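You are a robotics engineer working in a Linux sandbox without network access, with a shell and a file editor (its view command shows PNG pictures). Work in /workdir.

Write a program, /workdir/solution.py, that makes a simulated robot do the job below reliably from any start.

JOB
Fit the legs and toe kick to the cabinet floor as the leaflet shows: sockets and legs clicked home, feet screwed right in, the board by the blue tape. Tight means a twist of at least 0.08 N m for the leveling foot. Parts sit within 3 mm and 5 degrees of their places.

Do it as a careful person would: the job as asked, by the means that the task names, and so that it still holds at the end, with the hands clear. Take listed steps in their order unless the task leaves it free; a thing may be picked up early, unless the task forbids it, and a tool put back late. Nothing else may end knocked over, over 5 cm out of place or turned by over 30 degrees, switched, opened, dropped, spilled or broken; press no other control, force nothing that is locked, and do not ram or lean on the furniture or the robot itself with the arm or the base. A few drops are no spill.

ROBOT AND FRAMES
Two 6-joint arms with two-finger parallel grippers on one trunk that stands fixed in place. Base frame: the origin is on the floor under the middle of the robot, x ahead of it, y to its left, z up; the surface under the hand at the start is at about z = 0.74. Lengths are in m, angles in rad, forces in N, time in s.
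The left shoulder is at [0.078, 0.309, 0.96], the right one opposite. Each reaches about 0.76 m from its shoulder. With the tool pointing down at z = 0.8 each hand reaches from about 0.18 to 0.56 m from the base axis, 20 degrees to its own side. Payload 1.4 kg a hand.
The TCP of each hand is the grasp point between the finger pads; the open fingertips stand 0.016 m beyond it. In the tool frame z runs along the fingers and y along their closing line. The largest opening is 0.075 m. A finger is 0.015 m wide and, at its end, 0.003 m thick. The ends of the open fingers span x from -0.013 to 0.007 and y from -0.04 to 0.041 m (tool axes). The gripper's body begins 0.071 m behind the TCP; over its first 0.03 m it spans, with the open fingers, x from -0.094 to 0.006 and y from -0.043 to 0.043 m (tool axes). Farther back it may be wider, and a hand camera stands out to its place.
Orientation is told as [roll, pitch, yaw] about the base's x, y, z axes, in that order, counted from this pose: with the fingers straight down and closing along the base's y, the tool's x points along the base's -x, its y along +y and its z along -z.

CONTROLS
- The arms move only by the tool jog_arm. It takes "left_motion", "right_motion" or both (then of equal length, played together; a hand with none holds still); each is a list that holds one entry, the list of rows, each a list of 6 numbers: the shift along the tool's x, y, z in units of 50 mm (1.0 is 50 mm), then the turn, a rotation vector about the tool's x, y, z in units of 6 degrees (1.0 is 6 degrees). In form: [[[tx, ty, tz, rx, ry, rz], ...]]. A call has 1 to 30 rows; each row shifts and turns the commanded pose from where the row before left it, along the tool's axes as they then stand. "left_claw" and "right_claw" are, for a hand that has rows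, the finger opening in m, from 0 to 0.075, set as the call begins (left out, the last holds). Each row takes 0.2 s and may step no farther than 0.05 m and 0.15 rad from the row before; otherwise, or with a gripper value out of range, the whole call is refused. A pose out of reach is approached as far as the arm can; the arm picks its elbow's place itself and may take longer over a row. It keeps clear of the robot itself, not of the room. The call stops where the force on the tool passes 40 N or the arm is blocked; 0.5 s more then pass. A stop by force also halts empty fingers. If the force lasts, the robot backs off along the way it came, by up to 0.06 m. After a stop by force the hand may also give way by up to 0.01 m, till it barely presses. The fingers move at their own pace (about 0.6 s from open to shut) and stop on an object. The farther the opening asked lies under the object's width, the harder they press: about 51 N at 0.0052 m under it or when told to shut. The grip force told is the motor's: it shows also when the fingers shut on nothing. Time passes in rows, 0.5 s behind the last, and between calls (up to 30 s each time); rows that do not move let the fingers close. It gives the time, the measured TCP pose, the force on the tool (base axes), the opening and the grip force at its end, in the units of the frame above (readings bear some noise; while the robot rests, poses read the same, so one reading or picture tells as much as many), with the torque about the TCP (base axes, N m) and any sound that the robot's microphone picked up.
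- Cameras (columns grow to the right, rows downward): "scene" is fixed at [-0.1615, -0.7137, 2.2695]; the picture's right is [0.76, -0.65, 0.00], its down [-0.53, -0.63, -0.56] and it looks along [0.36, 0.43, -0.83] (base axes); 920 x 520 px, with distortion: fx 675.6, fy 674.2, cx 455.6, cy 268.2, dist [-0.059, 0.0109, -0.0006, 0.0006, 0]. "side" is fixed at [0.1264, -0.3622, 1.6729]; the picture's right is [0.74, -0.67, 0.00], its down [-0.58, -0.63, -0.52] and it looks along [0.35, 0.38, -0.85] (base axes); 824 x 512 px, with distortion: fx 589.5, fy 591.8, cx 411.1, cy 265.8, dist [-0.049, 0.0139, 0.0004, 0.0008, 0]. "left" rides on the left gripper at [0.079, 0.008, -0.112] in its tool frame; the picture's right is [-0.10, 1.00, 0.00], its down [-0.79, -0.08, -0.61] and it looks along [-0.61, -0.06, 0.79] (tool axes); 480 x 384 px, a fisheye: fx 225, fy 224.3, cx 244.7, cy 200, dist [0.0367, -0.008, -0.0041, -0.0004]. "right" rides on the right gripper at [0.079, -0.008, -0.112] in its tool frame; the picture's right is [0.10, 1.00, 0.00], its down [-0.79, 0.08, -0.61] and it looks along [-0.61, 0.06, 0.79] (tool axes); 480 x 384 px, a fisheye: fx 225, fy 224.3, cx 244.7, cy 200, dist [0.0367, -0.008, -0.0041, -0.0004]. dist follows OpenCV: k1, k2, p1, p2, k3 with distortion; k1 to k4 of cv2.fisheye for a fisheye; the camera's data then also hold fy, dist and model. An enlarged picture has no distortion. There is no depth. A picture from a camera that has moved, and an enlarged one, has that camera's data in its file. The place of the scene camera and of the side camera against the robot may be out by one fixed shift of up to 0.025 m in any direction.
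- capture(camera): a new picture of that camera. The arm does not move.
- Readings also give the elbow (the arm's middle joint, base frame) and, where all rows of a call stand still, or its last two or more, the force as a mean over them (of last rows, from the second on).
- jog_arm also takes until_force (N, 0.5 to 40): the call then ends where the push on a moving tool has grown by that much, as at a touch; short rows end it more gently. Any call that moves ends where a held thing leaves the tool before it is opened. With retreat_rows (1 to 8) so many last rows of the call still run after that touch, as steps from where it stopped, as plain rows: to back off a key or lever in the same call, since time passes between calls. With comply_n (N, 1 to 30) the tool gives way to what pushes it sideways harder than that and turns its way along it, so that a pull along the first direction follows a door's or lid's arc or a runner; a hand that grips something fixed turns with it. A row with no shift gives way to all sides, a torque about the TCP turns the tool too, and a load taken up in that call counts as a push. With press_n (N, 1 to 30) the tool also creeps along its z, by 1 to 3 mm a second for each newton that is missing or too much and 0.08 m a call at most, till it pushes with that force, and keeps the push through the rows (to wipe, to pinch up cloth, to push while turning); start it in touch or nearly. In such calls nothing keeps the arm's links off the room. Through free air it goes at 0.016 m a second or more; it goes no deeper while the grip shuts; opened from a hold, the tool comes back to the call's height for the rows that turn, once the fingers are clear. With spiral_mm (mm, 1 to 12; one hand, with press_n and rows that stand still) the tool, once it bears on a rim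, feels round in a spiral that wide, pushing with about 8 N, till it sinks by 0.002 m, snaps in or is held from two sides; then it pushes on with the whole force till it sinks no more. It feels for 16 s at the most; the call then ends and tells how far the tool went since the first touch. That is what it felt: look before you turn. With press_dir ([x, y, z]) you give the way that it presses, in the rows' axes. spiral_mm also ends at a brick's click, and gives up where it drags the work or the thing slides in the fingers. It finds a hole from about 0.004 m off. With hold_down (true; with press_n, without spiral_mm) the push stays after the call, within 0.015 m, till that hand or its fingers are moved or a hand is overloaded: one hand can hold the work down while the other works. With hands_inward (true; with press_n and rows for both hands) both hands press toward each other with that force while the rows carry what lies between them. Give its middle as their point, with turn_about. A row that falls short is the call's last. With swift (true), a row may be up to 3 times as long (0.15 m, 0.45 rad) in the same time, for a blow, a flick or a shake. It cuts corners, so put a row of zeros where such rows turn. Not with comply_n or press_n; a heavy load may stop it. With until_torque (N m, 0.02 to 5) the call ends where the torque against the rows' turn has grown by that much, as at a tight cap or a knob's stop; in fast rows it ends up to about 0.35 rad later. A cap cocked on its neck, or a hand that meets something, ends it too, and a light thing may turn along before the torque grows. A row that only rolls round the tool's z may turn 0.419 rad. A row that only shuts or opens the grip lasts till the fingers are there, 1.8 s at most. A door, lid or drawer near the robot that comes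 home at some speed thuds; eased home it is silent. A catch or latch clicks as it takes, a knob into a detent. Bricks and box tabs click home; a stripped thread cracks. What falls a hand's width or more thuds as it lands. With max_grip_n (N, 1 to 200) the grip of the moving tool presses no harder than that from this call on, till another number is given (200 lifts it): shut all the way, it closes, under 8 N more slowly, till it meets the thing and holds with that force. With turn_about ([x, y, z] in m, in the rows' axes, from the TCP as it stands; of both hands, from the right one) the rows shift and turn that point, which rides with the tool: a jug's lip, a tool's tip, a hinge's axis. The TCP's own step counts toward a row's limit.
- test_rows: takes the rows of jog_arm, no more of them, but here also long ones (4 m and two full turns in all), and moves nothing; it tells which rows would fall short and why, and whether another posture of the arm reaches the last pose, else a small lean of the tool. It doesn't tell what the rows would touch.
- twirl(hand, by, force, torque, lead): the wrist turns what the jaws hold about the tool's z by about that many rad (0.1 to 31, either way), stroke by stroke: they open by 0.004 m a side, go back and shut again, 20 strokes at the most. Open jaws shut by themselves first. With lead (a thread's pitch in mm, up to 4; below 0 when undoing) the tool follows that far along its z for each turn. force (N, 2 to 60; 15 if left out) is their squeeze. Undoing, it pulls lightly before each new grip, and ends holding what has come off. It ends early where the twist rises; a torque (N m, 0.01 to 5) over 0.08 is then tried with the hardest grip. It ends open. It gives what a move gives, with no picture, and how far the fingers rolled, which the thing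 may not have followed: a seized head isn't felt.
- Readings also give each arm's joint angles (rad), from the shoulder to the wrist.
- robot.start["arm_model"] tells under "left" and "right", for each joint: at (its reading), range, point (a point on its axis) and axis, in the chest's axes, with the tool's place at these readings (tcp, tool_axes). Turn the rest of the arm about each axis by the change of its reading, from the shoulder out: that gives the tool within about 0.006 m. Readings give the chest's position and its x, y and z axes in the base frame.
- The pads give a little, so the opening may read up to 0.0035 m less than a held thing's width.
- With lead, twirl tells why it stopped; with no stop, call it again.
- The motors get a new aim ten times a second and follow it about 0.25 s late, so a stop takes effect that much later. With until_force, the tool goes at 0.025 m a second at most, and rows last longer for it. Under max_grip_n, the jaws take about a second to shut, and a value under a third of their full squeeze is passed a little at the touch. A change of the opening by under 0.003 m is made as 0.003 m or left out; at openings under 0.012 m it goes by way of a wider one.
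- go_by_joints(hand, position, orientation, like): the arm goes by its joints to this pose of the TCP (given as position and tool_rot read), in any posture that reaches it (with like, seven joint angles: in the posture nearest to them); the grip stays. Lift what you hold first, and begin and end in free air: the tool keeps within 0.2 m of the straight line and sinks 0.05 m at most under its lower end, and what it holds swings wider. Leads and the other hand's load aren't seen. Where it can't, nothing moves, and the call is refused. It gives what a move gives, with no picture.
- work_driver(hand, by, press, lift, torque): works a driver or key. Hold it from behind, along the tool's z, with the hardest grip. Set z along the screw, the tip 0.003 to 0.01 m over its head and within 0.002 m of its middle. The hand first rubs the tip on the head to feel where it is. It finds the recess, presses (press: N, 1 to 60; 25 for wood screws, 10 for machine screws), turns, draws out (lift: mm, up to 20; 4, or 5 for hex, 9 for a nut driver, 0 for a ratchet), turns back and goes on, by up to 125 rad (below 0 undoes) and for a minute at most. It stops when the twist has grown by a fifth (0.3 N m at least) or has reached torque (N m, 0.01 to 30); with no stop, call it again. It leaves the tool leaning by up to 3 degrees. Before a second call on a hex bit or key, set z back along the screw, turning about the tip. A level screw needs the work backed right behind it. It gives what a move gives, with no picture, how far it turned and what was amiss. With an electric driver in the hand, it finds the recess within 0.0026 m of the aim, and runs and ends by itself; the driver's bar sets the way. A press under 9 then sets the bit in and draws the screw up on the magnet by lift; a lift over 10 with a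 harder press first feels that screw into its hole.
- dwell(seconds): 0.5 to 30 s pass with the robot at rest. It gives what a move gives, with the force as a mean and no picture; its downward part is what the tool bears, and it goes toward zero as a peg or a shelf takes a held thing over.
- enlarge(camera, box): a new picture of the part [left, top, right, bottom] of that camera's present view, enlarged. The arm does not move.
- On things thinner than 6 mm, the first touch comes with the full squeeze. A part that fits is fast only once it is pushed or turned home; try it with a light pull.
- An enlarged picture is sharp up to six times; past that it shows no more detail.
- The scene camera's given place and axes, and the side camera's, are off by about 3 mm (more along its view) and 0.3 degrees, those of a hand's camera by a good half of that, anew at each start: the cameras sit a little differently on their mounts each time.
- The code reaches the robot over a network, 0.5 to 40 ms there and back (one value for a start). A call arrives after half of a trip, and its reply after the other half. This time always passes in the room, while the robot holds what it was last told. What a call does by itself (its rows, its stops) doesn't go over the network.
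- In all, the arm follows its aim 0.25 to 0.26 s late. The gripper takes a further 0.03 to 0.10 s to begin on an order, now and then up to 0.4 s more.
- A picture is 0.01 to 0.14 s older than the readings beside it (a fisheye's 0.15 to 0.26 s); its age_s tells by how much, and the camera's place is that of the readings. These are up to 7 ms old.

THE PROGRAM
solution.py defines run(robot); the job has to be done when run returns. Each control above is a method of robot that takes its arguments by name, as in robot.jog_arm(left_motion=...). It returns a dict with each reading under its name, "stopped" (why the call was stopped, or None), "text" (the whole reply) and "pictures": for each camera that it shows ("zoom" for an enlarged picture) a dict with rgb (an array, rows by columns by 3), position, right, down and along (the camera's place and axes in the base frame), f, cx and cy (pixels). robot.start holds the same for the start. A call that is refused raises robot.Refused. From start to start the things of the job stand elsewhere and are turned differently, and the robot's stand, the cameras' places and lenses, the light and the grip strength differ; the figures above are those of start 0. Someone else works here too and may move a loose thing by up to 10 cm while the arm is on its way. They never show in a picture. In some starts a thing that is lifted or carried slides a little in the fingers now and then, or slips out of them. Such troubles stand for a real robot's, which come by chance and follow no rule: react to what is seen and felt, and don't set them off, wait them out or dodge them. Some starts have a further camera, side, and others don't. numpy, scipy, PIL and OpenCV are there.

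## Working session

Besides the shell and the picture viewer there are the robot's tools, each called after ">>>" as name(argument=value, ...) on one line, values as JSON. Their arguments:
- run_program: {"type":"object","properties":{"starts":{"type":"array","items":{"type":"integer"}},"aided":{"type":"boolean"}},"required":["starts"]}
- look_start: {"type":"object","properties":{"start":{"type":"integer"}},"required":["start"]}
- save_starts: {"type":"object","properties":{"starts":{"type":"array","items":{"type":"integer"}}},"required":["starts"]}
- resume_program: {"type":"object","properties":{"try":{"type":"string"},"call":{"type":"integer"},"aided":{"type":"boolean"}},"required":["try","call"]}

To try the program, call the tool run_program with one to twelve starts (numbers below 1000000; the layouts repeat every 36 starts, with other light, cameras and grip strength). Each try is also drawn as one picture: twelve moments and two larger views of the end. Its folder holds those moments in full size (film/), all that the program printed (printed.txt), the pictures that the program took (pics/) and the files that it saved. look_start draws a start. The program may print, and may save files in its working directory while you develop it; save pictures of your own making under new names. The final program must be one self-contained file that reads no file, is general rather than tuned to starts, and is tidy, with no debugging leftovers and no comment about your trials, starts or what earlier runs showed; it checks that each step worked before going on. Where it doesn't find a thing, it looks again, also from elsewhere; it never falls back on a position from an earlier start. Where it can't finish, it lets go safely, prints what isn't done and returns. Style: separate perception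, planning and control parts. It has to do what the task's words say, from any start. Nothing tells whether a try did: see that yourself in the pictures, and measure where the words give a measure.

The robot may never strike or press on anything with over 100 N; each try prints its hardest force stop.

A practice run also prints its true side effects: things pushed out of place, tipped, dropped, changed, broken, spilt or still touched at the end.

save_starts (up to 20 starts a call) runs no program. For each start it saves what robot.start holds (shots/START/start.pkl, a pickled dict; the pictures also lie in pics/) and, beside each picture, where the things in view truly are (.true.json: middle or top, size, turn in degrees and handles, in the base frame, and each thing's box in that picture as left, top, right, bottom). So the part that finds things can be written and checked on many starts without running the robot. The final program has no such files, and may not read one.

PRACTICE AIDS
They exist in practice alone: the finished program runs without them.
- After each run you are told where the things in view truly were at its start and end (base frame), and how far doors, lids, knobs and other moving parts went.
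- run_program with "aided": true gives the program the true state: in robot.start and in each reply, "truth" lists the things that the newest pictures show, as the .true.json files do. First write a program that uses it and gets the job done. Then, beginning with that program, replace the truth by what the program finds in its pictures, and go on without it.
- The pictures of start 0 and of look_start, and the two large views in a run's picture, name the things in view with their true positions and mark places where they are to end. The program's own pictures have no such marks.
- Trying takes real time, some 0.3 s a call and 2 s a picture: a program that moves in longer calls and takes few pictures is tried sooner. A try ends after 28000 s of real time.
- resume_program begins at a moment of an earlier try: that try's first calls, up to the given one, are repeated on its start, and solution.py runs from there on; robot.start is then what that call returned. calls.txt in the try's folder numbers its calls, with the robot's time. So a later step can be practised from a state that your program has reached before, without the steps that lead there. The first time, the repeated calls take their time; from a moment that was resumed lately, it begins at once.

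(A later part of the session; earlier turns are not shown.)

```bash
cd /workdir; sed -n 1,290p src/f_fit.py
```

```text
DIP = 7 * MM  # fine moves end with this much of a descent
FULL_TURN = 2 * np.pi * THREAD_LENGTH / THREAD_PITCH  # takes a foot to the end of its thread
FREE_RUN, SURELY_TIGHT = FULL_TURN - 45 * DEG, FULL_TURN + 90 * DEG
TIGHT = 0.08  # N m
BOARD_WEIGHT = 3.0
# A fingertip's stroke on the back of a clip's ring: millimetres outward and down, then newtons outward and down.
RING_STROKE = [(6, 1.5, 3.5, 0), (6, 8, 3.5, 3), (6, 8, 3.5, 0), (5, 8, 1, 0), (1, 8, 0, 0), (-12, 7, 0, 0)]
RUNNING_PUSH, TIGHTENING_PUSH = 5.0, 13.0  # these raise the friction of the socket, against which a foot is turned


class Fitter:
    """The hands' skills. Each checks its result and raises Setback if that is amiss."""

    def __init__(self, world, planner, scout):
        self.world, self.planner, self.scout = world, planner, scout

    # ---------------------------------------------------------------- taking and leaving

    def over(self, arm, tool, thing):
        """The tool's pose, raised until the fingertips clear the top of the thing."""
        top = apply(thing.pose, thing.shape.corners)[:, 2].max()
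        return self.planner.above(arm, tool, max(HOVER, top + 28 * MM - tool[2, 3]))

    def rise_from(self, arm, thing):
        """Lift the open fingers clear of a thing."""
        top = apply(thing.pose, thing.shape.corners)[:, 2].max()
        arm.steer(self.planner.way_up(arm, max(HOVER, top + 28 * MM - arm.pose[2, 3])), step=7 * MM)

    def close_in(self, arm, thing, grasp, opening, measure, alone=True):
        """Bring the open fingers round a thing, measuring it anew on the way. They stay over whatever their tips touch."""
        planned, raised = thing.middle, 0.0
        self.scout.go(arm, arm.linkage.read_joints(self.over(arm, thing.pose @ grasp, thing)), opening, alone)
        for count in range(7):
            measure(count > 0)
            goal = shift(0, 0, raised) @ thing.pose @ grasp
            if np.linalg.norm(thing.middle - planned) > 25 * MM or arm.linkage.slack(arm.linkage.read_joints(goal)) < -0.05:
                raise Setback(f"the {thing.shape.name} is not where the hand can take it")
            if np.linalg.norm(place_of(goal) - place_of(arm.pose)) < (1.5 + 0.3 * count) * MM:
                break
            stopped = arm.steer(goal, 6 * MM, DIP, until_force=10)
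            short = arm.pose[2, 3] - goal[2, 3]
            if stopped or short > 2.5 * MM and arm.read_pose[2, 3] - arm.aim[2, 3] > 4.5 * MM:
                raised += max(short, 0) + 1 * MM
                if raised > 7.5 * MM:
                    raise Setback(f"something is in the fingers' way to the {thing.shape.name}")
        arm.tare()

    def seize(self, move):
        """Close the fingers on a loose thing; returns the opening with which they came."""
        arm, thing = move.arm, move.thing
        opening = self.planner.roomy_costs(arm, (thing.pose @ move.grasp)[None], move.width, HOVER, [thing])[1][0]
        self.close_in(arm, thing, move.grasp, opening, lambda again: self.scout.sight(arm, thing, again))
        arm.grip()
        self.world.loose.remove(thing)
        arm.load = Load(thing, inverse(arm.pose) @ thing.pose, move.width)
        arm.load.seat[1, 3] -= apply(arm.load.seat, thing.shape.middle)[1]
        return opening

    def take(self, move):
        arm, thing, opening = move.arm, move.thing, self.seize(move)
        if not arm.holds(move.width) or arm.steer(self.planner.above(arm, arm.pose, HOVER), 8 * MM, until_force=14):
            self.world.lose(thing)
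            self.let_go(arm, opening)
            raise Setback(f"the {thing.shape.name} did not come up with the hand")
        self.check_hold(arm)
        if not self.scout.sight_load(arm, 0.0):
            raise Setback(f"the {thing.shape.name} in the hand can't be made out")
        aside = np.clip(apply(arm.load.seat, thing.shape.middle)[1], -2 * MM, 2 * MM)
        arm.linkage.errors[12] -= aside / 2
        arm.load.seat[1, 3] -= aside / 2

    @staticmethod
    def check_hold(arm):
        if not arm.holds(arm.load.width):
            raise Setback(f"the {arm.load.thing.shape.name} slipped out of the hand")

    def let_go(self, arm, opening):
        """Open the fingers and lift them clear of what they held."""
        thing = arm.load.thing
        arm.relax()
        thing.pose, arm.load = arm.pose @ arm.load.seat, None
        arm.play([], claw=opening, rest=4)
        self.rise_from(arm, thing)

    def carry(self, arm, goal, rise, pressed=False):
        """Bring the load over its goal; returns the goal as spun for the arm, and the opening to let go with."""
        goal, opening = self.planner.spin_for(arm, goal, rise, pressed)
        self.scout.go(arm, arm.linkage.read_joints(shift(0, 0, rise) @ goal @ inverse(arm.load.seat)))
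        self.check_hold(arm)
        return goal, opening

    def set_down(self, arm, goal):
        """Stand or lay the load on the panel."""
        thing = arm.load.thing
        goal, opening = self.carry(arm, goal, 22 * MM)
        seen_level = inverse(self.world.panel.pose)
        goal = self.scout.sight_panel(arm, arm.view()).pose @ seen_level @ goal
        if thing.shape is not BOARD:
            self.scout.sight_load(arm, 0.2)
        goal = spun_like(goal, thing.pose) if thing.shape.round else goal
        for height in (9 * MM, 5 * MM):
            arm.steer(shift(0, 0, height) @ goal @ inverse(arm.load.seat), 6 * MM, DIP)
        arm.tare()
        arm.steer(shift(0, 0, -2.5 * MM) @ goal @ inverse(arm.load.seat), step=1.5 * MM, until_force=3.5)
        self.let_go(arm, opening)
        self.world.loose.append(thing)
        if thing.shape is not BOARD:
            self.scout.sight(arm, thing)

    def back_off(self, arm):
        """Lift a hand out from among the parts."""
        arm.relax()
        if self.planner.clearance(arm, arm.joints[None], arm.width, load=arm.load)[0] < 15 * MM:
            if not arm.load and 5 * MM < arm.width < 60 * MM:
                arm.play([], claw=arm.width + 12 * MM, rest=4)
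            arm.steer(self.planner.way_up(arm, 45 * MM), step=6 * MM, until_force=20)

    def put_aside(self, arm):
        """Set the load down wherever the hand can."""
        self.set_down(arm, self.planner.resting_place(arm))

    def lower_and_let_go(self, arm):
        """As a last resort, lower the load straight down until it rests on something, and leave it there."""
        arm.tare()
        bottom = apply(arm.pose @ arm.load.seat, arm.load.thing.shape.corners)[:, 2].min()
        arm.steer(shift(0, 0, TABLE_Z - bottom) @ arm.pose, step=2 * MM, until_force=4)
        self.let_go(arm, opening_for(arm.load.width))

    def rake(self, thing, arm, tool, draw):
        """Hook a part that is too far to grasp and draw it nearer, without the push from above that would tip it."""
        self.close_in(arm, thing, inverse(thing.pose) @ tool, 0.0, lambda again: self.scout.sight(arm, thing, again))
        start = shift(0, 0, 1 * MM) @ arm.pose
        for share in (0.08, 0.2, 0.5, 1):
            if arm.steer(shift(*share * draw) @ start, step=4 * MM, until_force=12):
                break
        thing.pose = shift(*place_of(arm.pose) - place_of(start)) @ thing.pose
        self.world.lose(thing)
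        self.unhook(arm, draw)

    def unhook(self, arm, draw):
        arm.relax()
        arm.steer(self.planner.above(arm, shift(*-6 * MM * unit(draw)) @ arm.pose, 40 * MM), step=6 * MM)

    def pull_panel(self, arm, tool, draw):
        """Hook the panel's far edge with the shut fingertips, and draw the panel a little nearer."""
        panel = self.world.panel
        hook = inverse(panel.pose) @ tool
        self.scout.go(arm, arm.linkage.read_joints(self.planner.above(arm, tool, 25 * MM)), 0.0)
        for height in (14 * MM, 9 * MM):
            self.scout.sight_panel(arm, arm.view())
            arm.steer(self.planner.above(arm, panel.pose @ hook, height), step=6 * MM, until_force=8)
        arm.tare()
        arm.steer(panel.pose @ hook, step=1.5 * MM, until_force=3)
        shares = np.linspace(0, 1, 12)[:, None]
        poses, push = shift(*(shares * (draw + 7 * MM * unit(draw))).T) @ arm.pose, 6 * unit(draw) - 2.5 * UP
        arm.bear(poses, np.minimum(4 * shares, 1) * push, FINGERTIP, [arm.lag] * len(poses), until_force=22)
        self.unhook(arm, draw)
        self.world.move_panel(shift(*draw) @ panel.pose)
        self.scout.check_panel()

    # ---------------------------------------------------------------- putting parts in

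    def line_up(self, arm, gauge):
        """Steer the load to just over the mouth of its place, as the gauge shows it; returns its home."""
        load, shape = arm.load, arm.load.thing.shape
        for count in range(10):
            self.check_hold(arm)
            home = gauge()
            home = spun_like(home, load.thing.pose) if shape.round else home
            misses = apply(inverse(home) @ load.thing.pose, TIPS.get(shape, np.zeros((1, 3))))
            misses[:, :2] -= TIPS.get(shape, np.zeros((1, 3)))[:, :2]
            gap, aside = misses[:, 2].min() - DEPTH[shape], np.linalg.norm(misses[:, :2], axis=1).max()
            askew = np.linalg.norm(rotation_vector(load.thing.pose @ inverse(home)))
            near = (0.45 + 0.2 * count + 0.8 * (shape is BOARD)) * MM
            if count and gap < 8 * MM and aside < near and askew < (1.2 + 0.2 * count) * DEG:
                break
            if askew > 5 * DEG and np.isinf(self.planner.pose_costs(arm, (home @ inverse(load.seat))[None], load.width, 0, reserve=0)[0]):
                raise Setback(f"the {shape.name} has shifted in the hand")
            wanted = home @ shift(0, 0, DEPTH[shape] + (4.5 if count else 6.5) * MM)
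            if askew < 0.7 * DEG and shape is not BOARD:
                wanted[:3, :3] = load.thing.pose[:3, :3]
            arm.steer(wanted @ inverse(load.seat), 4 * MM, DIP, until_force=9)
        return home

    def slide_in(self, arm, gauge, rest=0.0):
        """Slide the load into the mouth of its place and on toward its rest height.

        Returns the plunge and its depth at which the load is to rest, or None twice if the load does not enter.
        """
        load, shape = arm.load, arm.load.thing.shape
        for _ in range(2):
            home = self.line_up(arm, gauge)
            height = apply(inverse(home) @ load.thing.pose, TIPS.get(shape, np.zeros((1, 3))))[:, 2].mean()
            plunge, mouth = Plunge(arm, place_of(load.seat) * (shape is not BOARD), -home[:3, 2]), height - DEPTH[shape]
            plunge.go(mouth + 8 * MM)
            if plunge.depth < mouth + 5 * MM:
                plunge.wiggle(5, 2.5 * MM)
                plunge.go(mouth + 9 * MM)
            self.check_hold(arm)
            if plunge.depth > mouth + 5 * MM:
                plunge.go(height - rest + 1 * MM, until_force=7)
                return plunge, height - rest
            plunge.go(mouth - 9 * MM)
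        return None, None

    @staticmethod
    def press_home(plunge, force, done):
        """Press until done; in between, let the hand give way to whatever wedges the load."""
        for attempt in range(3):
            if not done():
                if attempt:
                    plunge.arm.relax()
                    plunge.start = shift(*-plunge.depth * plunge.down) @ plunge.arm.pose
                    plunge.wiggle(min(force, 12), 1.5 * MM)
                plunge.press(force + 3 * attempt, done)

    def present(self, arm, hole):
        """Bring the load over its place and see how it now sits in the hand; returns the opening to let go with.

        A leg is measured on the way, over the bare panel, for its end is lost against a dark socket.
        """
        shape = arm.load.thing.shape
        home, rise = self.world.home(shape, hole), DEPTH[shape] + 18 * MM
        if shape is LEG:
            inward = 70 * MM * unit((place_of(self.world.panel.pose) - place_of(home)) * [1, 1, 0])
            goal = self.planner.spin_for(arm, home, rise, True)[0]
            joints = arm.linkage.read_joints(shift(*inward + rise * UP) @ goal @ inverse(arm.load.seat))
            if arm.linkage.slack(joints) > SLACK / 2:
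                self.scout.go(arm, joints)
                self.check_hold(arm)
                self.scout.sight_load(arm, 0.18)
        opening = self.carry(arm, home, rise, shape in CLICKING)[1]
        if shape is not LEG:
            self.scout.sight_load(arm, 0.22)
        return opening

    def insert(self, arm, hole, lean):
        """Slide the load into its place and press it home; what takes it may lean by so many degrees."""
        shape, clicks = arm.load.thing.shape, arm.clicks
        rest = THREAD_LENGTH if shape is FOOT else 0.0
        for _ in range(2):
            opening = self.present(arm, hole)
            plunge, bottom = self.slide_in(arm, lambda: self.scout.gauge(arm, hole, lean), rest)
            if plunge:
                break
        else:
            raise Setback(f"the {shape.name} would not go into its place")
        if shape in CLICKING:
            self.press_home(plunge, 32, lambda: arm.clicks > clicks)
        else:
            plunge.press(5)
            self.press_home(plunge, 7, lambda: plunge.depth > bottom - 2 * MM)
        unheard = shape in CLICKING and arm.clicks <= clicks
        self.leave(arm, hole, opening, rest, -np.inf if unheard else 3.5 * MM, arm.clicks > clicks)

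    def press_again(self, move, hole):
        """Grip a part that stands in its place without having clicked, and press it home."""
        arm, opening = move.arm, self.seize(move)
        self.check_hold(arm)
        clicks = arm.clicks
        self.press_home(Plunge(arm, place_of(arm.load.seat)), 32, lambda: arm.clicks > clicks)
        self.leave(arm, hole, opening, 0.0, (3.5 if arm.clicks > clicks else 1.5) * MM, arm.clicks > clicks)

    def leave(self, arm, hole, opening, rest, tolerance, clicked):
        """Let go of a part in its place, and see that it stands within the tolerance of its rest height."""
        thing, shape, home = arm.load.thing, arm.load.thing.shape, clicked
        self.let_go(arm, opening)
        thing.pose = self.world.home(shape, hole) @ shift(0, 0, rest)
        self.world.fitted[shape, hole] = thing
        try:
            height = self.scout.height_of_fitted(arm, shape, hole, rise=2.5 if clicked else 5)
            home = clicked if height is None else height < rest + tolerance
        finally:
            if not home:
                self.world.unfit(shape, hole)
        if not home:
            raise Setback(f"the {shape.name} did not go right home")

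    # ---------------------------------------------------------------- the board

    def follow_panel(self, arm, board):
        """From above the board shows poorly, so a hand finds its way to it by the panel."""
        local = inverse(self.world.panel.pose) @ board.pose
        self.scout.match_panel(arm, arm.view())
        board.pose = self.world.panel.pose @ local

    def draw_board(self, board, squeeze):
        """Lift the board out of its stand by both ends, and stand it on the table nearer to the panel."""
```

```bash
cd /workdir; sed -n 290,540p src/f_fit.py; cat src/g_job.py
```

```text
        """Lift the board out of its stand by both ends, and stand it on the table nearer to the panel."""
        (pincher, pinch), (presser, touch) = self.planner.end_holds(board)
        back = -np.sign(pinch[0, 3])  # along the board, toward the end that is pressed on
        self.close_in(presser, board, shift(back * 9 * MM) @ touch, 0.0, lambda again: self.follow_panel(presser, board))
        self.close_in(pincher, board, pinch, BOARD_OPENING, lambda again: self.follow_panel(pincher, board), alone=False)
        pincher.grip(30)
        back, draw = back * board.pose[:3, 0], self.planner.board_shift(board)
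        presser.steer(shift(*-9 * MM * back) @ presser.pose, step=3 * MM)
        clamp, rise, half = Clamp({presser: -back, pincher: back}), 28 * MM * UP, BOARD_WEIGHT / 2
        try:
            for offset, lift in ((np.zeros(3), 0), (rise / 2, half), (rise, half), (rise + draw, half)):
                clamp.go(offset, squeeze, lift)
                if pincher.width < 9 * MM or clamp.closure > 35 * MM:
                    raise Setback("the fingers slid off the board's ends")
            board.pose = shift(*draw) @ board.pose
        finally:
            clamp.go(np.r_[clamp.offset[:2], -2 * MM], squeeze, -0.5)
            clamp.go(clamp.offset, 0, max_grip_n=5)
            pincher.play([], claw=BOARD_OPENING, rest=4)
            presser.steer(shift(*12 * MM * back) @ presser.pose, step=4 * MM)
            for arm in (presser, pincher):
                self.rise_from(arm, board)

    def take_board(self, move, pinch):
        """Pinch the board lightly, so that it swings into line with the fingers, and only then grip it hard and lift it.

        Returns False if its stand keeps it from swinging, or wedges it.
        """
        arm, board = move.arm, move.thing
        self.close_in(arm, board, pinch, BOARD_OPENING, lambda again: self.follow_panel(arm, board))
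        arm.grip(25)
        if arm.width < move.width + 1.5 * MM:
            arm.relax()
            arm.grip()
            arm.relax()
        height = arm.pose[2, 3]
        if arm.width < move.width + 0.4 * MM:
            arm.steer(self.planner.way_up(arm, 36 * MM), step=3 * MM, until_force=22)
        if arm.pose[2, 3] < height + 22 * MM:
            arm.relax()
            arm.play([], claw=BOARD_OPENING, rest=4)
            self.rise_from(arm, board)
            return False
        self.world.loose.remove(board)
        arm.load = Load(board, inverse(move.grasp), move.width)
        self.check_hold(arm)
        if abs(move.grasp[0, 3]) > 20 * MM:  # off its middle, the board may have tipped in the fingers
            self.scout.gauge_held_board(arm, anew=True)
        return True

    def insert_board(self, arm):
        """Slide the board down into both channels; it arrives with its foot swung away from the legs."""
        arrival = self.planner.board_lean(arm) @ shift(0, 9 * MM, 0) @ turn("x", 7 * DEG)
        self.carry(arm, self.world.home(BOARD, None) @ arrival, DEPTH[BOARD] + 25 * MM)
        self.scout.gauge_held_board(arm, anew=True)
        lean, nudge = self.planner.board_lean(arm), Nudge(arm)
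        plunge, bottom = self.slide_in(arm, lambda: self.scout.gauge_held_board(arm) @ lean)
        if not plunge:
            raise Setback("the board would not go into the clips")
        plunge.press(8)
        if plunge.depth < bottom - 4 * MM:
            self.press_home(plunge, 14, lambda: plunge.depth > bottom - 4 * MM)
        arm.relax()
        self.leave_board(nudge)

    def stand_board(self, nudge, along):
        """Stand the board on the floors of its channels, against their inner walls and so far along from their middle."""
        arm = nudge.arm
        arm.steer(shift(0, 0, 3 * MM) @ arm.pose, step=2 * MM)
        home = self.scout.gauge_held_board(arm)
        _, aside, height = apply(inverse(home) @ arm.load.thing.pose, TIPS[BOARD]).T
        if np.abs(aside).max() > 6 * MM or height.max() > 10 * MM:
            raise Setback("the board is not in its channels")
        inward, home = -home[:3, 1], home @ shift(along, 0, 0) @ turn("x", -1 * DEG)
        nudge.to(home @ shift(0, 0, 2.5 * MM))
        for height in (2.0, 0.0):
            nudge.to(home @ shift(0, -1.2 * MM, height * MM), 1.0 * inward)

    def square_clips(self, touches):
        """Stroke the clips' rings down onto their flanges while pushing them out against their sockets, and ease off.

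        A clip has play on its socket, and lies tipped over under the board until its ring has been drawn out so.
        """
        for (arm, hole), touch in touches.items():
            over = self.world.home(CLIP, hole) @ shift(0, -15 * MM, 12 * MM) @ touch
            self.scout.go(arm, arm.linkage.read_joints(over), 0.0, alone=len(touches) == 1)
            for back in (8 * MM, 5 * MM):
                self.scout.sight_panel(arm, arm.view())
                arm.steer(self.world.home(CLIP, hole) @ shift(0, -back, 0) @ touch, 5 * MM, DIP)
        outward = self.world.panel.pose[:3, 1]
        clamp = Clamp({arm: outward for arm, _ in touches})
        for ahead, depth, push, weight in RING_STROKE:
            clamp.go((ahead * outward - depth * UP) * MM, push, -weight)
        for arm, _ in touches:
            arm.steer(self.planner.above(arm, shift(*-8 * MM * outward) @ arm.pose, 20 * MM), step=6 * MM)

    def regrip_board(self, arm, load):
        arm.steer(self.world.home(BOARD, None) @ inverse(load.seat), step=2 * MM)
        arm.grip(18)
        arm.grip()
        self.world.loose.remove(load.thing)
        arm.load = load
        self.check_hold(arm)

    def leave_board(self, nudge):
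        """Stand the board in the middle of its channels and let go of it; grip it again for as long as it is off the middle."""
        arm, load, along = nudge.arm, nudge.arm.load, 0.0
        for count in range(5):
            if count:
                self.regrip_board(arm, load)
            self.stand_board(nudge, along)
            arm.play([], claw=LEAVING_OPENING, rest=10)
            arm.load = None
            self.world.loose.append(load.thing)
            miss = self.scout.gauge_left_board(arm, load.thing)
            if miss is None or abs(miss[0]) < (1.2 + 0.2 * count) * MM:
                break
            along = np.clip(along - 0.6 * miss[0], -3 * MM, 3 * MM)
        self.rise_from(arm, load.thing)
        if not self.right_board(load.thing):
            raise Setback("the board stands off its place")

    def right_board(self, board):
        """Square the clips under the board for as long as it leans in them; returns whether it then stands in its place."""
        for count in range(4):
            for touches in self.planner.ring_touches() if count else ():
                self.square_clips(touches)
            miss = self.scout.inspect_board(board)
            if miss is None:
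                raise Setback("the board can't be made out in its clips")
            if abs(miss[1]) < 2.3 * MM and abs(miss[3]) < 3.5 * DEG:
                break
        else:
            raise Setback("the board leans in its clips")
        if np.linalg.norm(miss[:3]) < 2.8 * MM:
            self.world.loose.remove(board)
            self.world.fitted[BOARD, None] = board
        return (BOARD, None) in self.world.fitted

    # ---------------------------------------------------------------- screwing

    def foot_height(self, arm, hole):
        height = self.scout.height_of_fitted(arm, FOOT, hole)
        if height is None:
            raise Setback("the foot to be screwed in can't be made out")
        return height

    def stroke(self, crank, hole, steps, push):
        def counted():
            for step in steps:
                self.world.turned[hole] += step
                yield step

        crank.stroke(counted(), push)

    def watch_crank(self, crank, hole):
        """Check that the open hand is still round the foot's home, and that the foot sinks as it should; in doubt, from two sides."""
        height = self.foot_height(crank.arm, hole)
        if np.linalg.norm(crank.miss(self.world.home(FOOT, hole))[:2]) > 4 * MM:
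            raise Setback("the hand has strayed from the foot")
        if abs(height - crank.height) > 3.2 * MM:
            first, self.world.fitted[FOOT, hole].pose = crank.angle, self.world.home(FOOT, hole) @ shift(0, 0, crank.height)
            crank.swing(crank.sweep * (first < crank.sweep / 2))
            height = self.foot_height(crank.arm, hole)
            crank.swing(first)
        if abs(height - crank.height) > 3.2 * MM:
            self.world.turned[hole] = np.clip(FULL_TURN * (1 - (height - 1 * MM) / THREAD_LENGTH), 0, FREE_RUN)
            self.world.tight.discard(hole)
            raise Setback("the foot does not follow its thread")

    def screw(self, hole):
        """Screw a foot in until it is tight."""
        foot, turned = self.world.fitted[FOOT, hole], self.world.turned
        height = THREAD_LENGTH * max(1 - turned[hole] / FULL_TURN, 0)
        foot.pose = self.world.home(FOOT, hole) @ shift(0, 0, THREAD_LENGTH / 2)
        arm, grasp, sweep = self.planner.stroke(foot)
        foot.pose = self.world.home(FOOT, hole) @ shift(0, 0, height)
        self.close_in(arm, foot, grasp, opening_for(FOOT_WIDTH), lambda again: self.foot_height(arm, hole))
        crank = Crank(arm, self.world.home(FOOT, hole), grasp, sweep, height)
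        crank.rehearse(lambda: self.scout.sight_panel(arm, arm.view()) and self.world.home(FOOT, hole))
        while turned[hole] < FREE_RUN - 1 * DEG:
            self.stroke(crank, hole, [min(sweep, FREE_RUN - turned[hole])], RUNNING_PUSH)
            self.watch_crank(crank, hole)
        (self.tighten_with_clip if hole in CLIP_HOLES else self.tighten)(crank, hole)
        self.watch_crank(crank, hole)
        self.world.screwed.add(hole)
        self.rise_from(arm, foot)

    def tighten(self, crank, hole):
        """Turn a foot on past the end of its thread, where its leg turns along, and press harder until the twist is enough."""
        push = TIGHTENING_PUSH
        while hole not in self.world.tight:
            if push > 2 * TIGHTENING_PUSH:
                raise Setback("the foot does not come tight")
            self.stroke(crank, hole, np.array([0.8, 0.1, 0.1]) * crank.sweep, push)
            if self.world.turned[hole] > SURELY_TIGHT:
                push += 4
                if crank.added_twist > TIGHT:
                    self.world.tight.add(hole)

    def tighten_with_clip(self, crank, hole):
        """Turn a foot on in small steps until it is tight, while the other hand's camera watches the clip on its leg.

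        A clip that is taken past its home is taken on round, for turning back would loosen the foot.
        """
        channel, span, world = apply(self.world.home(CLIP, hole), CLIP_CHANNEL.middle), 24 * DEG, self.world
        seen = []  # the clip's turn, and the foot's

        def next_step():
            """How far to turn on; None if the clip is hidden where it matters."""
            yaw = self.scout.clip_turn(watcher, hole)
            if yaw is None:
                far = hole in world.tight and seen and seen[-1][0] % (2 * np.pi) + seen[-1][1] - world.turned[hole] > 2 * span
                return span if far else None
            seen.append((yaw, world.turned[hole]))
            yaws = np.array(seen)[:, 0]
            followed = wrap(np.median(yaws[:5]) - yaws[-2:])
            if followed.min() > 2.5 * DEG or crank.added_twist > TIGHT * (1.2 if followed[-1] > 1 * DEG else 1.8):
                world.tight.add(hole)
            if hole not in world.tight:
                return (0.2 if followed[-1] > 2.5 * DEG else 1.5 if followed[-1] > 1 * DEG else 3.2) * DEG
            left = yaw % (2 * np.pi)
            return 0.0 if abs(yaw) < 4.5 * DEG else max(left - 14 * DEG, 0.7 * left)

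        def steps():
            room = span
            while room > 1 * DEG and (step := next_step()):
                yield min(room, step)
                room -= step

        for count, (share, slant) in enumerate([(0, 50), (0.5, 35), (1, 60), (0.25, 25), (0.75, 45)]):
            first, turned = share * (crank.sweep - span), world.turned[hole]
            crank.swing(first + span)
            swept = crank.arm.body()
            crank.swing(first)
            watcher = self.scout.post_watcher(crank.arm, channel, 0.38, slant * DEG, swept)
            for _ in range(25):
                step = next_step()
                if step == 0:
                    return
                if step is None:
                    break
                self.stroke(crank, hole, steps(), TIGHTENING_PUSH)
            if count and world.turned[hole] == turned:  # hidden from two places, the channel stands behind its leg
                self.stroke(crank, hole, [span], TIGHTENING_PUSH)
        raise Setback("the clip does not come round to its place")


# ======================================================================================
# The job
# ======================================================================================


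class Job:
    """Takes the leaflet's steps in their order, and goes on after a setback."""

    TRIES = 8

    def __init__(self, robot):
        self.world = World()
        self.arms = [Arm(robot, side) for side in ("left", "right")]
        self.planner = Planner(self.world, self.arms)
        self.scout = Scout(self.world, self.arms, self.planner)
        self.fitter = Fitter(self.world, self.planner, self.scout)

    @property
    def holder(self):
        return next((arm for arm in self.arms if arm.load), None)

    # ---------------------------------------------------------------- the steps

    def prepare(self, attempt):
        self.scout.learn_arms()
        self.scout.survey()

    def make_room(self, attempt, board=None):
        """Draw the panel nearer where its far side is at the end of the arms' reach, or the board needs the room."""
        pull = None if attempt else self.planner.panel_pull(board)
        if pull:
            self.fitter.pull_panel(*pull)

    def bring(self, shape, hole, attempt):
        """Make one move toward having a part of that shape in its place."""
        if self.world.last_seen is not None or not self.world.at_hand(shape):
            self.scout.look_into(shape, hole)
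            self.scout.find_missing()
        for thing in self.world.at_hand(shape):
            self.scout.learn_ends(thing)
        things = [thing for thing in self.world.at_hand(shape) if thing.ends_known]
        if not things:
            raise Setback(f"no {shape.name} is at hand")
        self.world.move_panel(level(self.world.panel.pose, PANEL_Z))
        home = self.world.home(shape, hole)
        in_place = [thing for thing in things if np.linalg.norm((thing.middle - place_of(home))[:2]) < 30 * MM]
        on_panel = [thing for thing in things if self.world.support(thing.middle) == PANEL_Z]
        moves = (self.planner.next_move(choice, home, attempt) for choice in (in_place, on_panel, things) if choice)
        move = next(filter(None, moves), None)
        if move is None:
            self.fitter.rake(*self.planner.rake(things))
        elif move.final and shape in CLICKING and attempt % 3 < 2 and move.thing.sunk_into(home):
            self.fitter.press_again(move, hole)
        else:
            self.fitter.take(move)
            if move.final:
                self.fitter.insert(move.arm, hole, 1.2 if attempt or shape is FOOT else 0.5)
            else:
                self.fitter.set_down(move.arm, move.goal)

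    def fit(self, shape, hole, attempt):
        for _ in range(8):
            if (shape, hole) not in self.world.fitted:
                self.bring(shape, hole, attempt)
        if (shape, hole) not in self.world.fitted:
            raise Setback(f"no {shape.name} could be brought to its place")
        if shape is FOOT:
            self.fitter.screw(hole)

    def take_board(self, board, attempt):
        """Take the board; one that no hand can take from behind the panel is first drawn nearer."""
        for drawn in (False, True):
            plan = self.planner.board_move(board)
            if plan and self.fitter.take_board(*plan):
                return
            if drawn or self.world.support(place_of(board.pose)) == PANEL_Z:
                raise Setback("the board could not be taken")
            self.make_room(0, board)
            self.fitter.draw_board(self.scout.find_board(touched=attempt > 0), 10 + attempt)
            board = self.scout.find_board(touched=True)

    def fit_board(self, attempt):
        """Take the board and put it in. After a setback it may be in its clips already; if in hand, it is taken anew now and then."""
        if attempt % 4 == 3 and self.holder:
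            self.fitter.put_aside(self.holder)
        if not self.holder:
            board = self.scout.find_board(touched=attempt > 0)
            miss = place_of(inverse(self.world.home(BOARD, None)) @ board.pose)
            if (np.abs(miss) < np.array([15, 6, 6]) * MM).all() and self.fitter.right_board(board):
                return
            self.take_board(board, attempt)
        self.fitter.insert_board(self.holder)

    # ---------------------------------------------------------------- their order

    def undone(self):
        """The parts that are not yet home, in the leaflet's order; within one kind, the far places come first."""
        def reach(hole):
            return min(np.linalg.norm(place_of(self.world.home(BOARD, hole)) - arm.linkage.base) for arm in self.arms)

        return [(shape, hole) for shape, holes in PLACES.items()
                for hole in (sorted(holes, key=reach, reverse=True) if self.world.panel else holes)
                if (shape, hole) not in self.world.fitted or shape is FOOT and hole not in self.world.screwed]

    def recover(self):
        """Free the hands after a setback, and find again what has gone astray."""
        for arm in self.arms:
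            if arm.load and arm.width < arm.load.width and not arm.holds(arm.load.width):
                self.world.last_seen, arm.load = place_of(arm.pose), None
            self.fitter.back_off(arm)
            if arm.stalls > 2 and not arm.load:
                arm.unwind(PARKED)
        if self.world.panel:
            self.scout.check_panel()
        for arm in self.arms:
            if arm.load and arm.load.thing.shape is not BOARD:
                self.fitter.put_aside(arm)

    def persist(self, step, *args):
        """Try a step until it works; returns whether it did."""
        for attempt in range(self.TRIES):
            try:
                if attempt:
                    self.recover()
                step(*args, attempt)
                return True
            except (Setback, ValueError) as setback:
                print(f"Setback: {setback}.")
        return False

    def work(self):
        for _ in range(2 * len(self.undone())):
            if any(arm.pops for arm in self.arms):
                self.persist(lambda attempt: self.scout.check_clicked())
            if not self.undone():
                return
            shape, hole = self.undone()[0]
            if not (self.persist(self.fit_board) if shape is BOARD else self.persist(self.fit, shape, hole)):
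                return

    def withdraw(self, attempt):
        """Bring the hands clear of the work, after setting down what they hold."""
        for arm in self.arms:
            if arm.load:
                self.fitter.back_off(arm)
                self.fitter.put_aside(arm)
            self.fitter.back_off(arm)
            self.scout.park(arm)

    def give_up(self):
        for arm in self.arms:
            with suppress(Setback):
                if arm.load:
                    self.fitter.lower_and_let_go(arm)
                self.fitter.back_off(arm)

    def report(self):
        for shape, hole in self.undone():
            print(f"Not done: the {shape.name}" + (f" at the {hole} hole." if hole else "."))
        if not self.undone():
            print("Done: the sockets, clips, legs, feet and the board are fitted.")


def run(robot):
    job = Job(robot)
    if job.persist(job.prepare) and job.persist(job.make_room):
        job.work()
    if not job.persist(job.withdraw):
        job.give_up()
    job.report()
```

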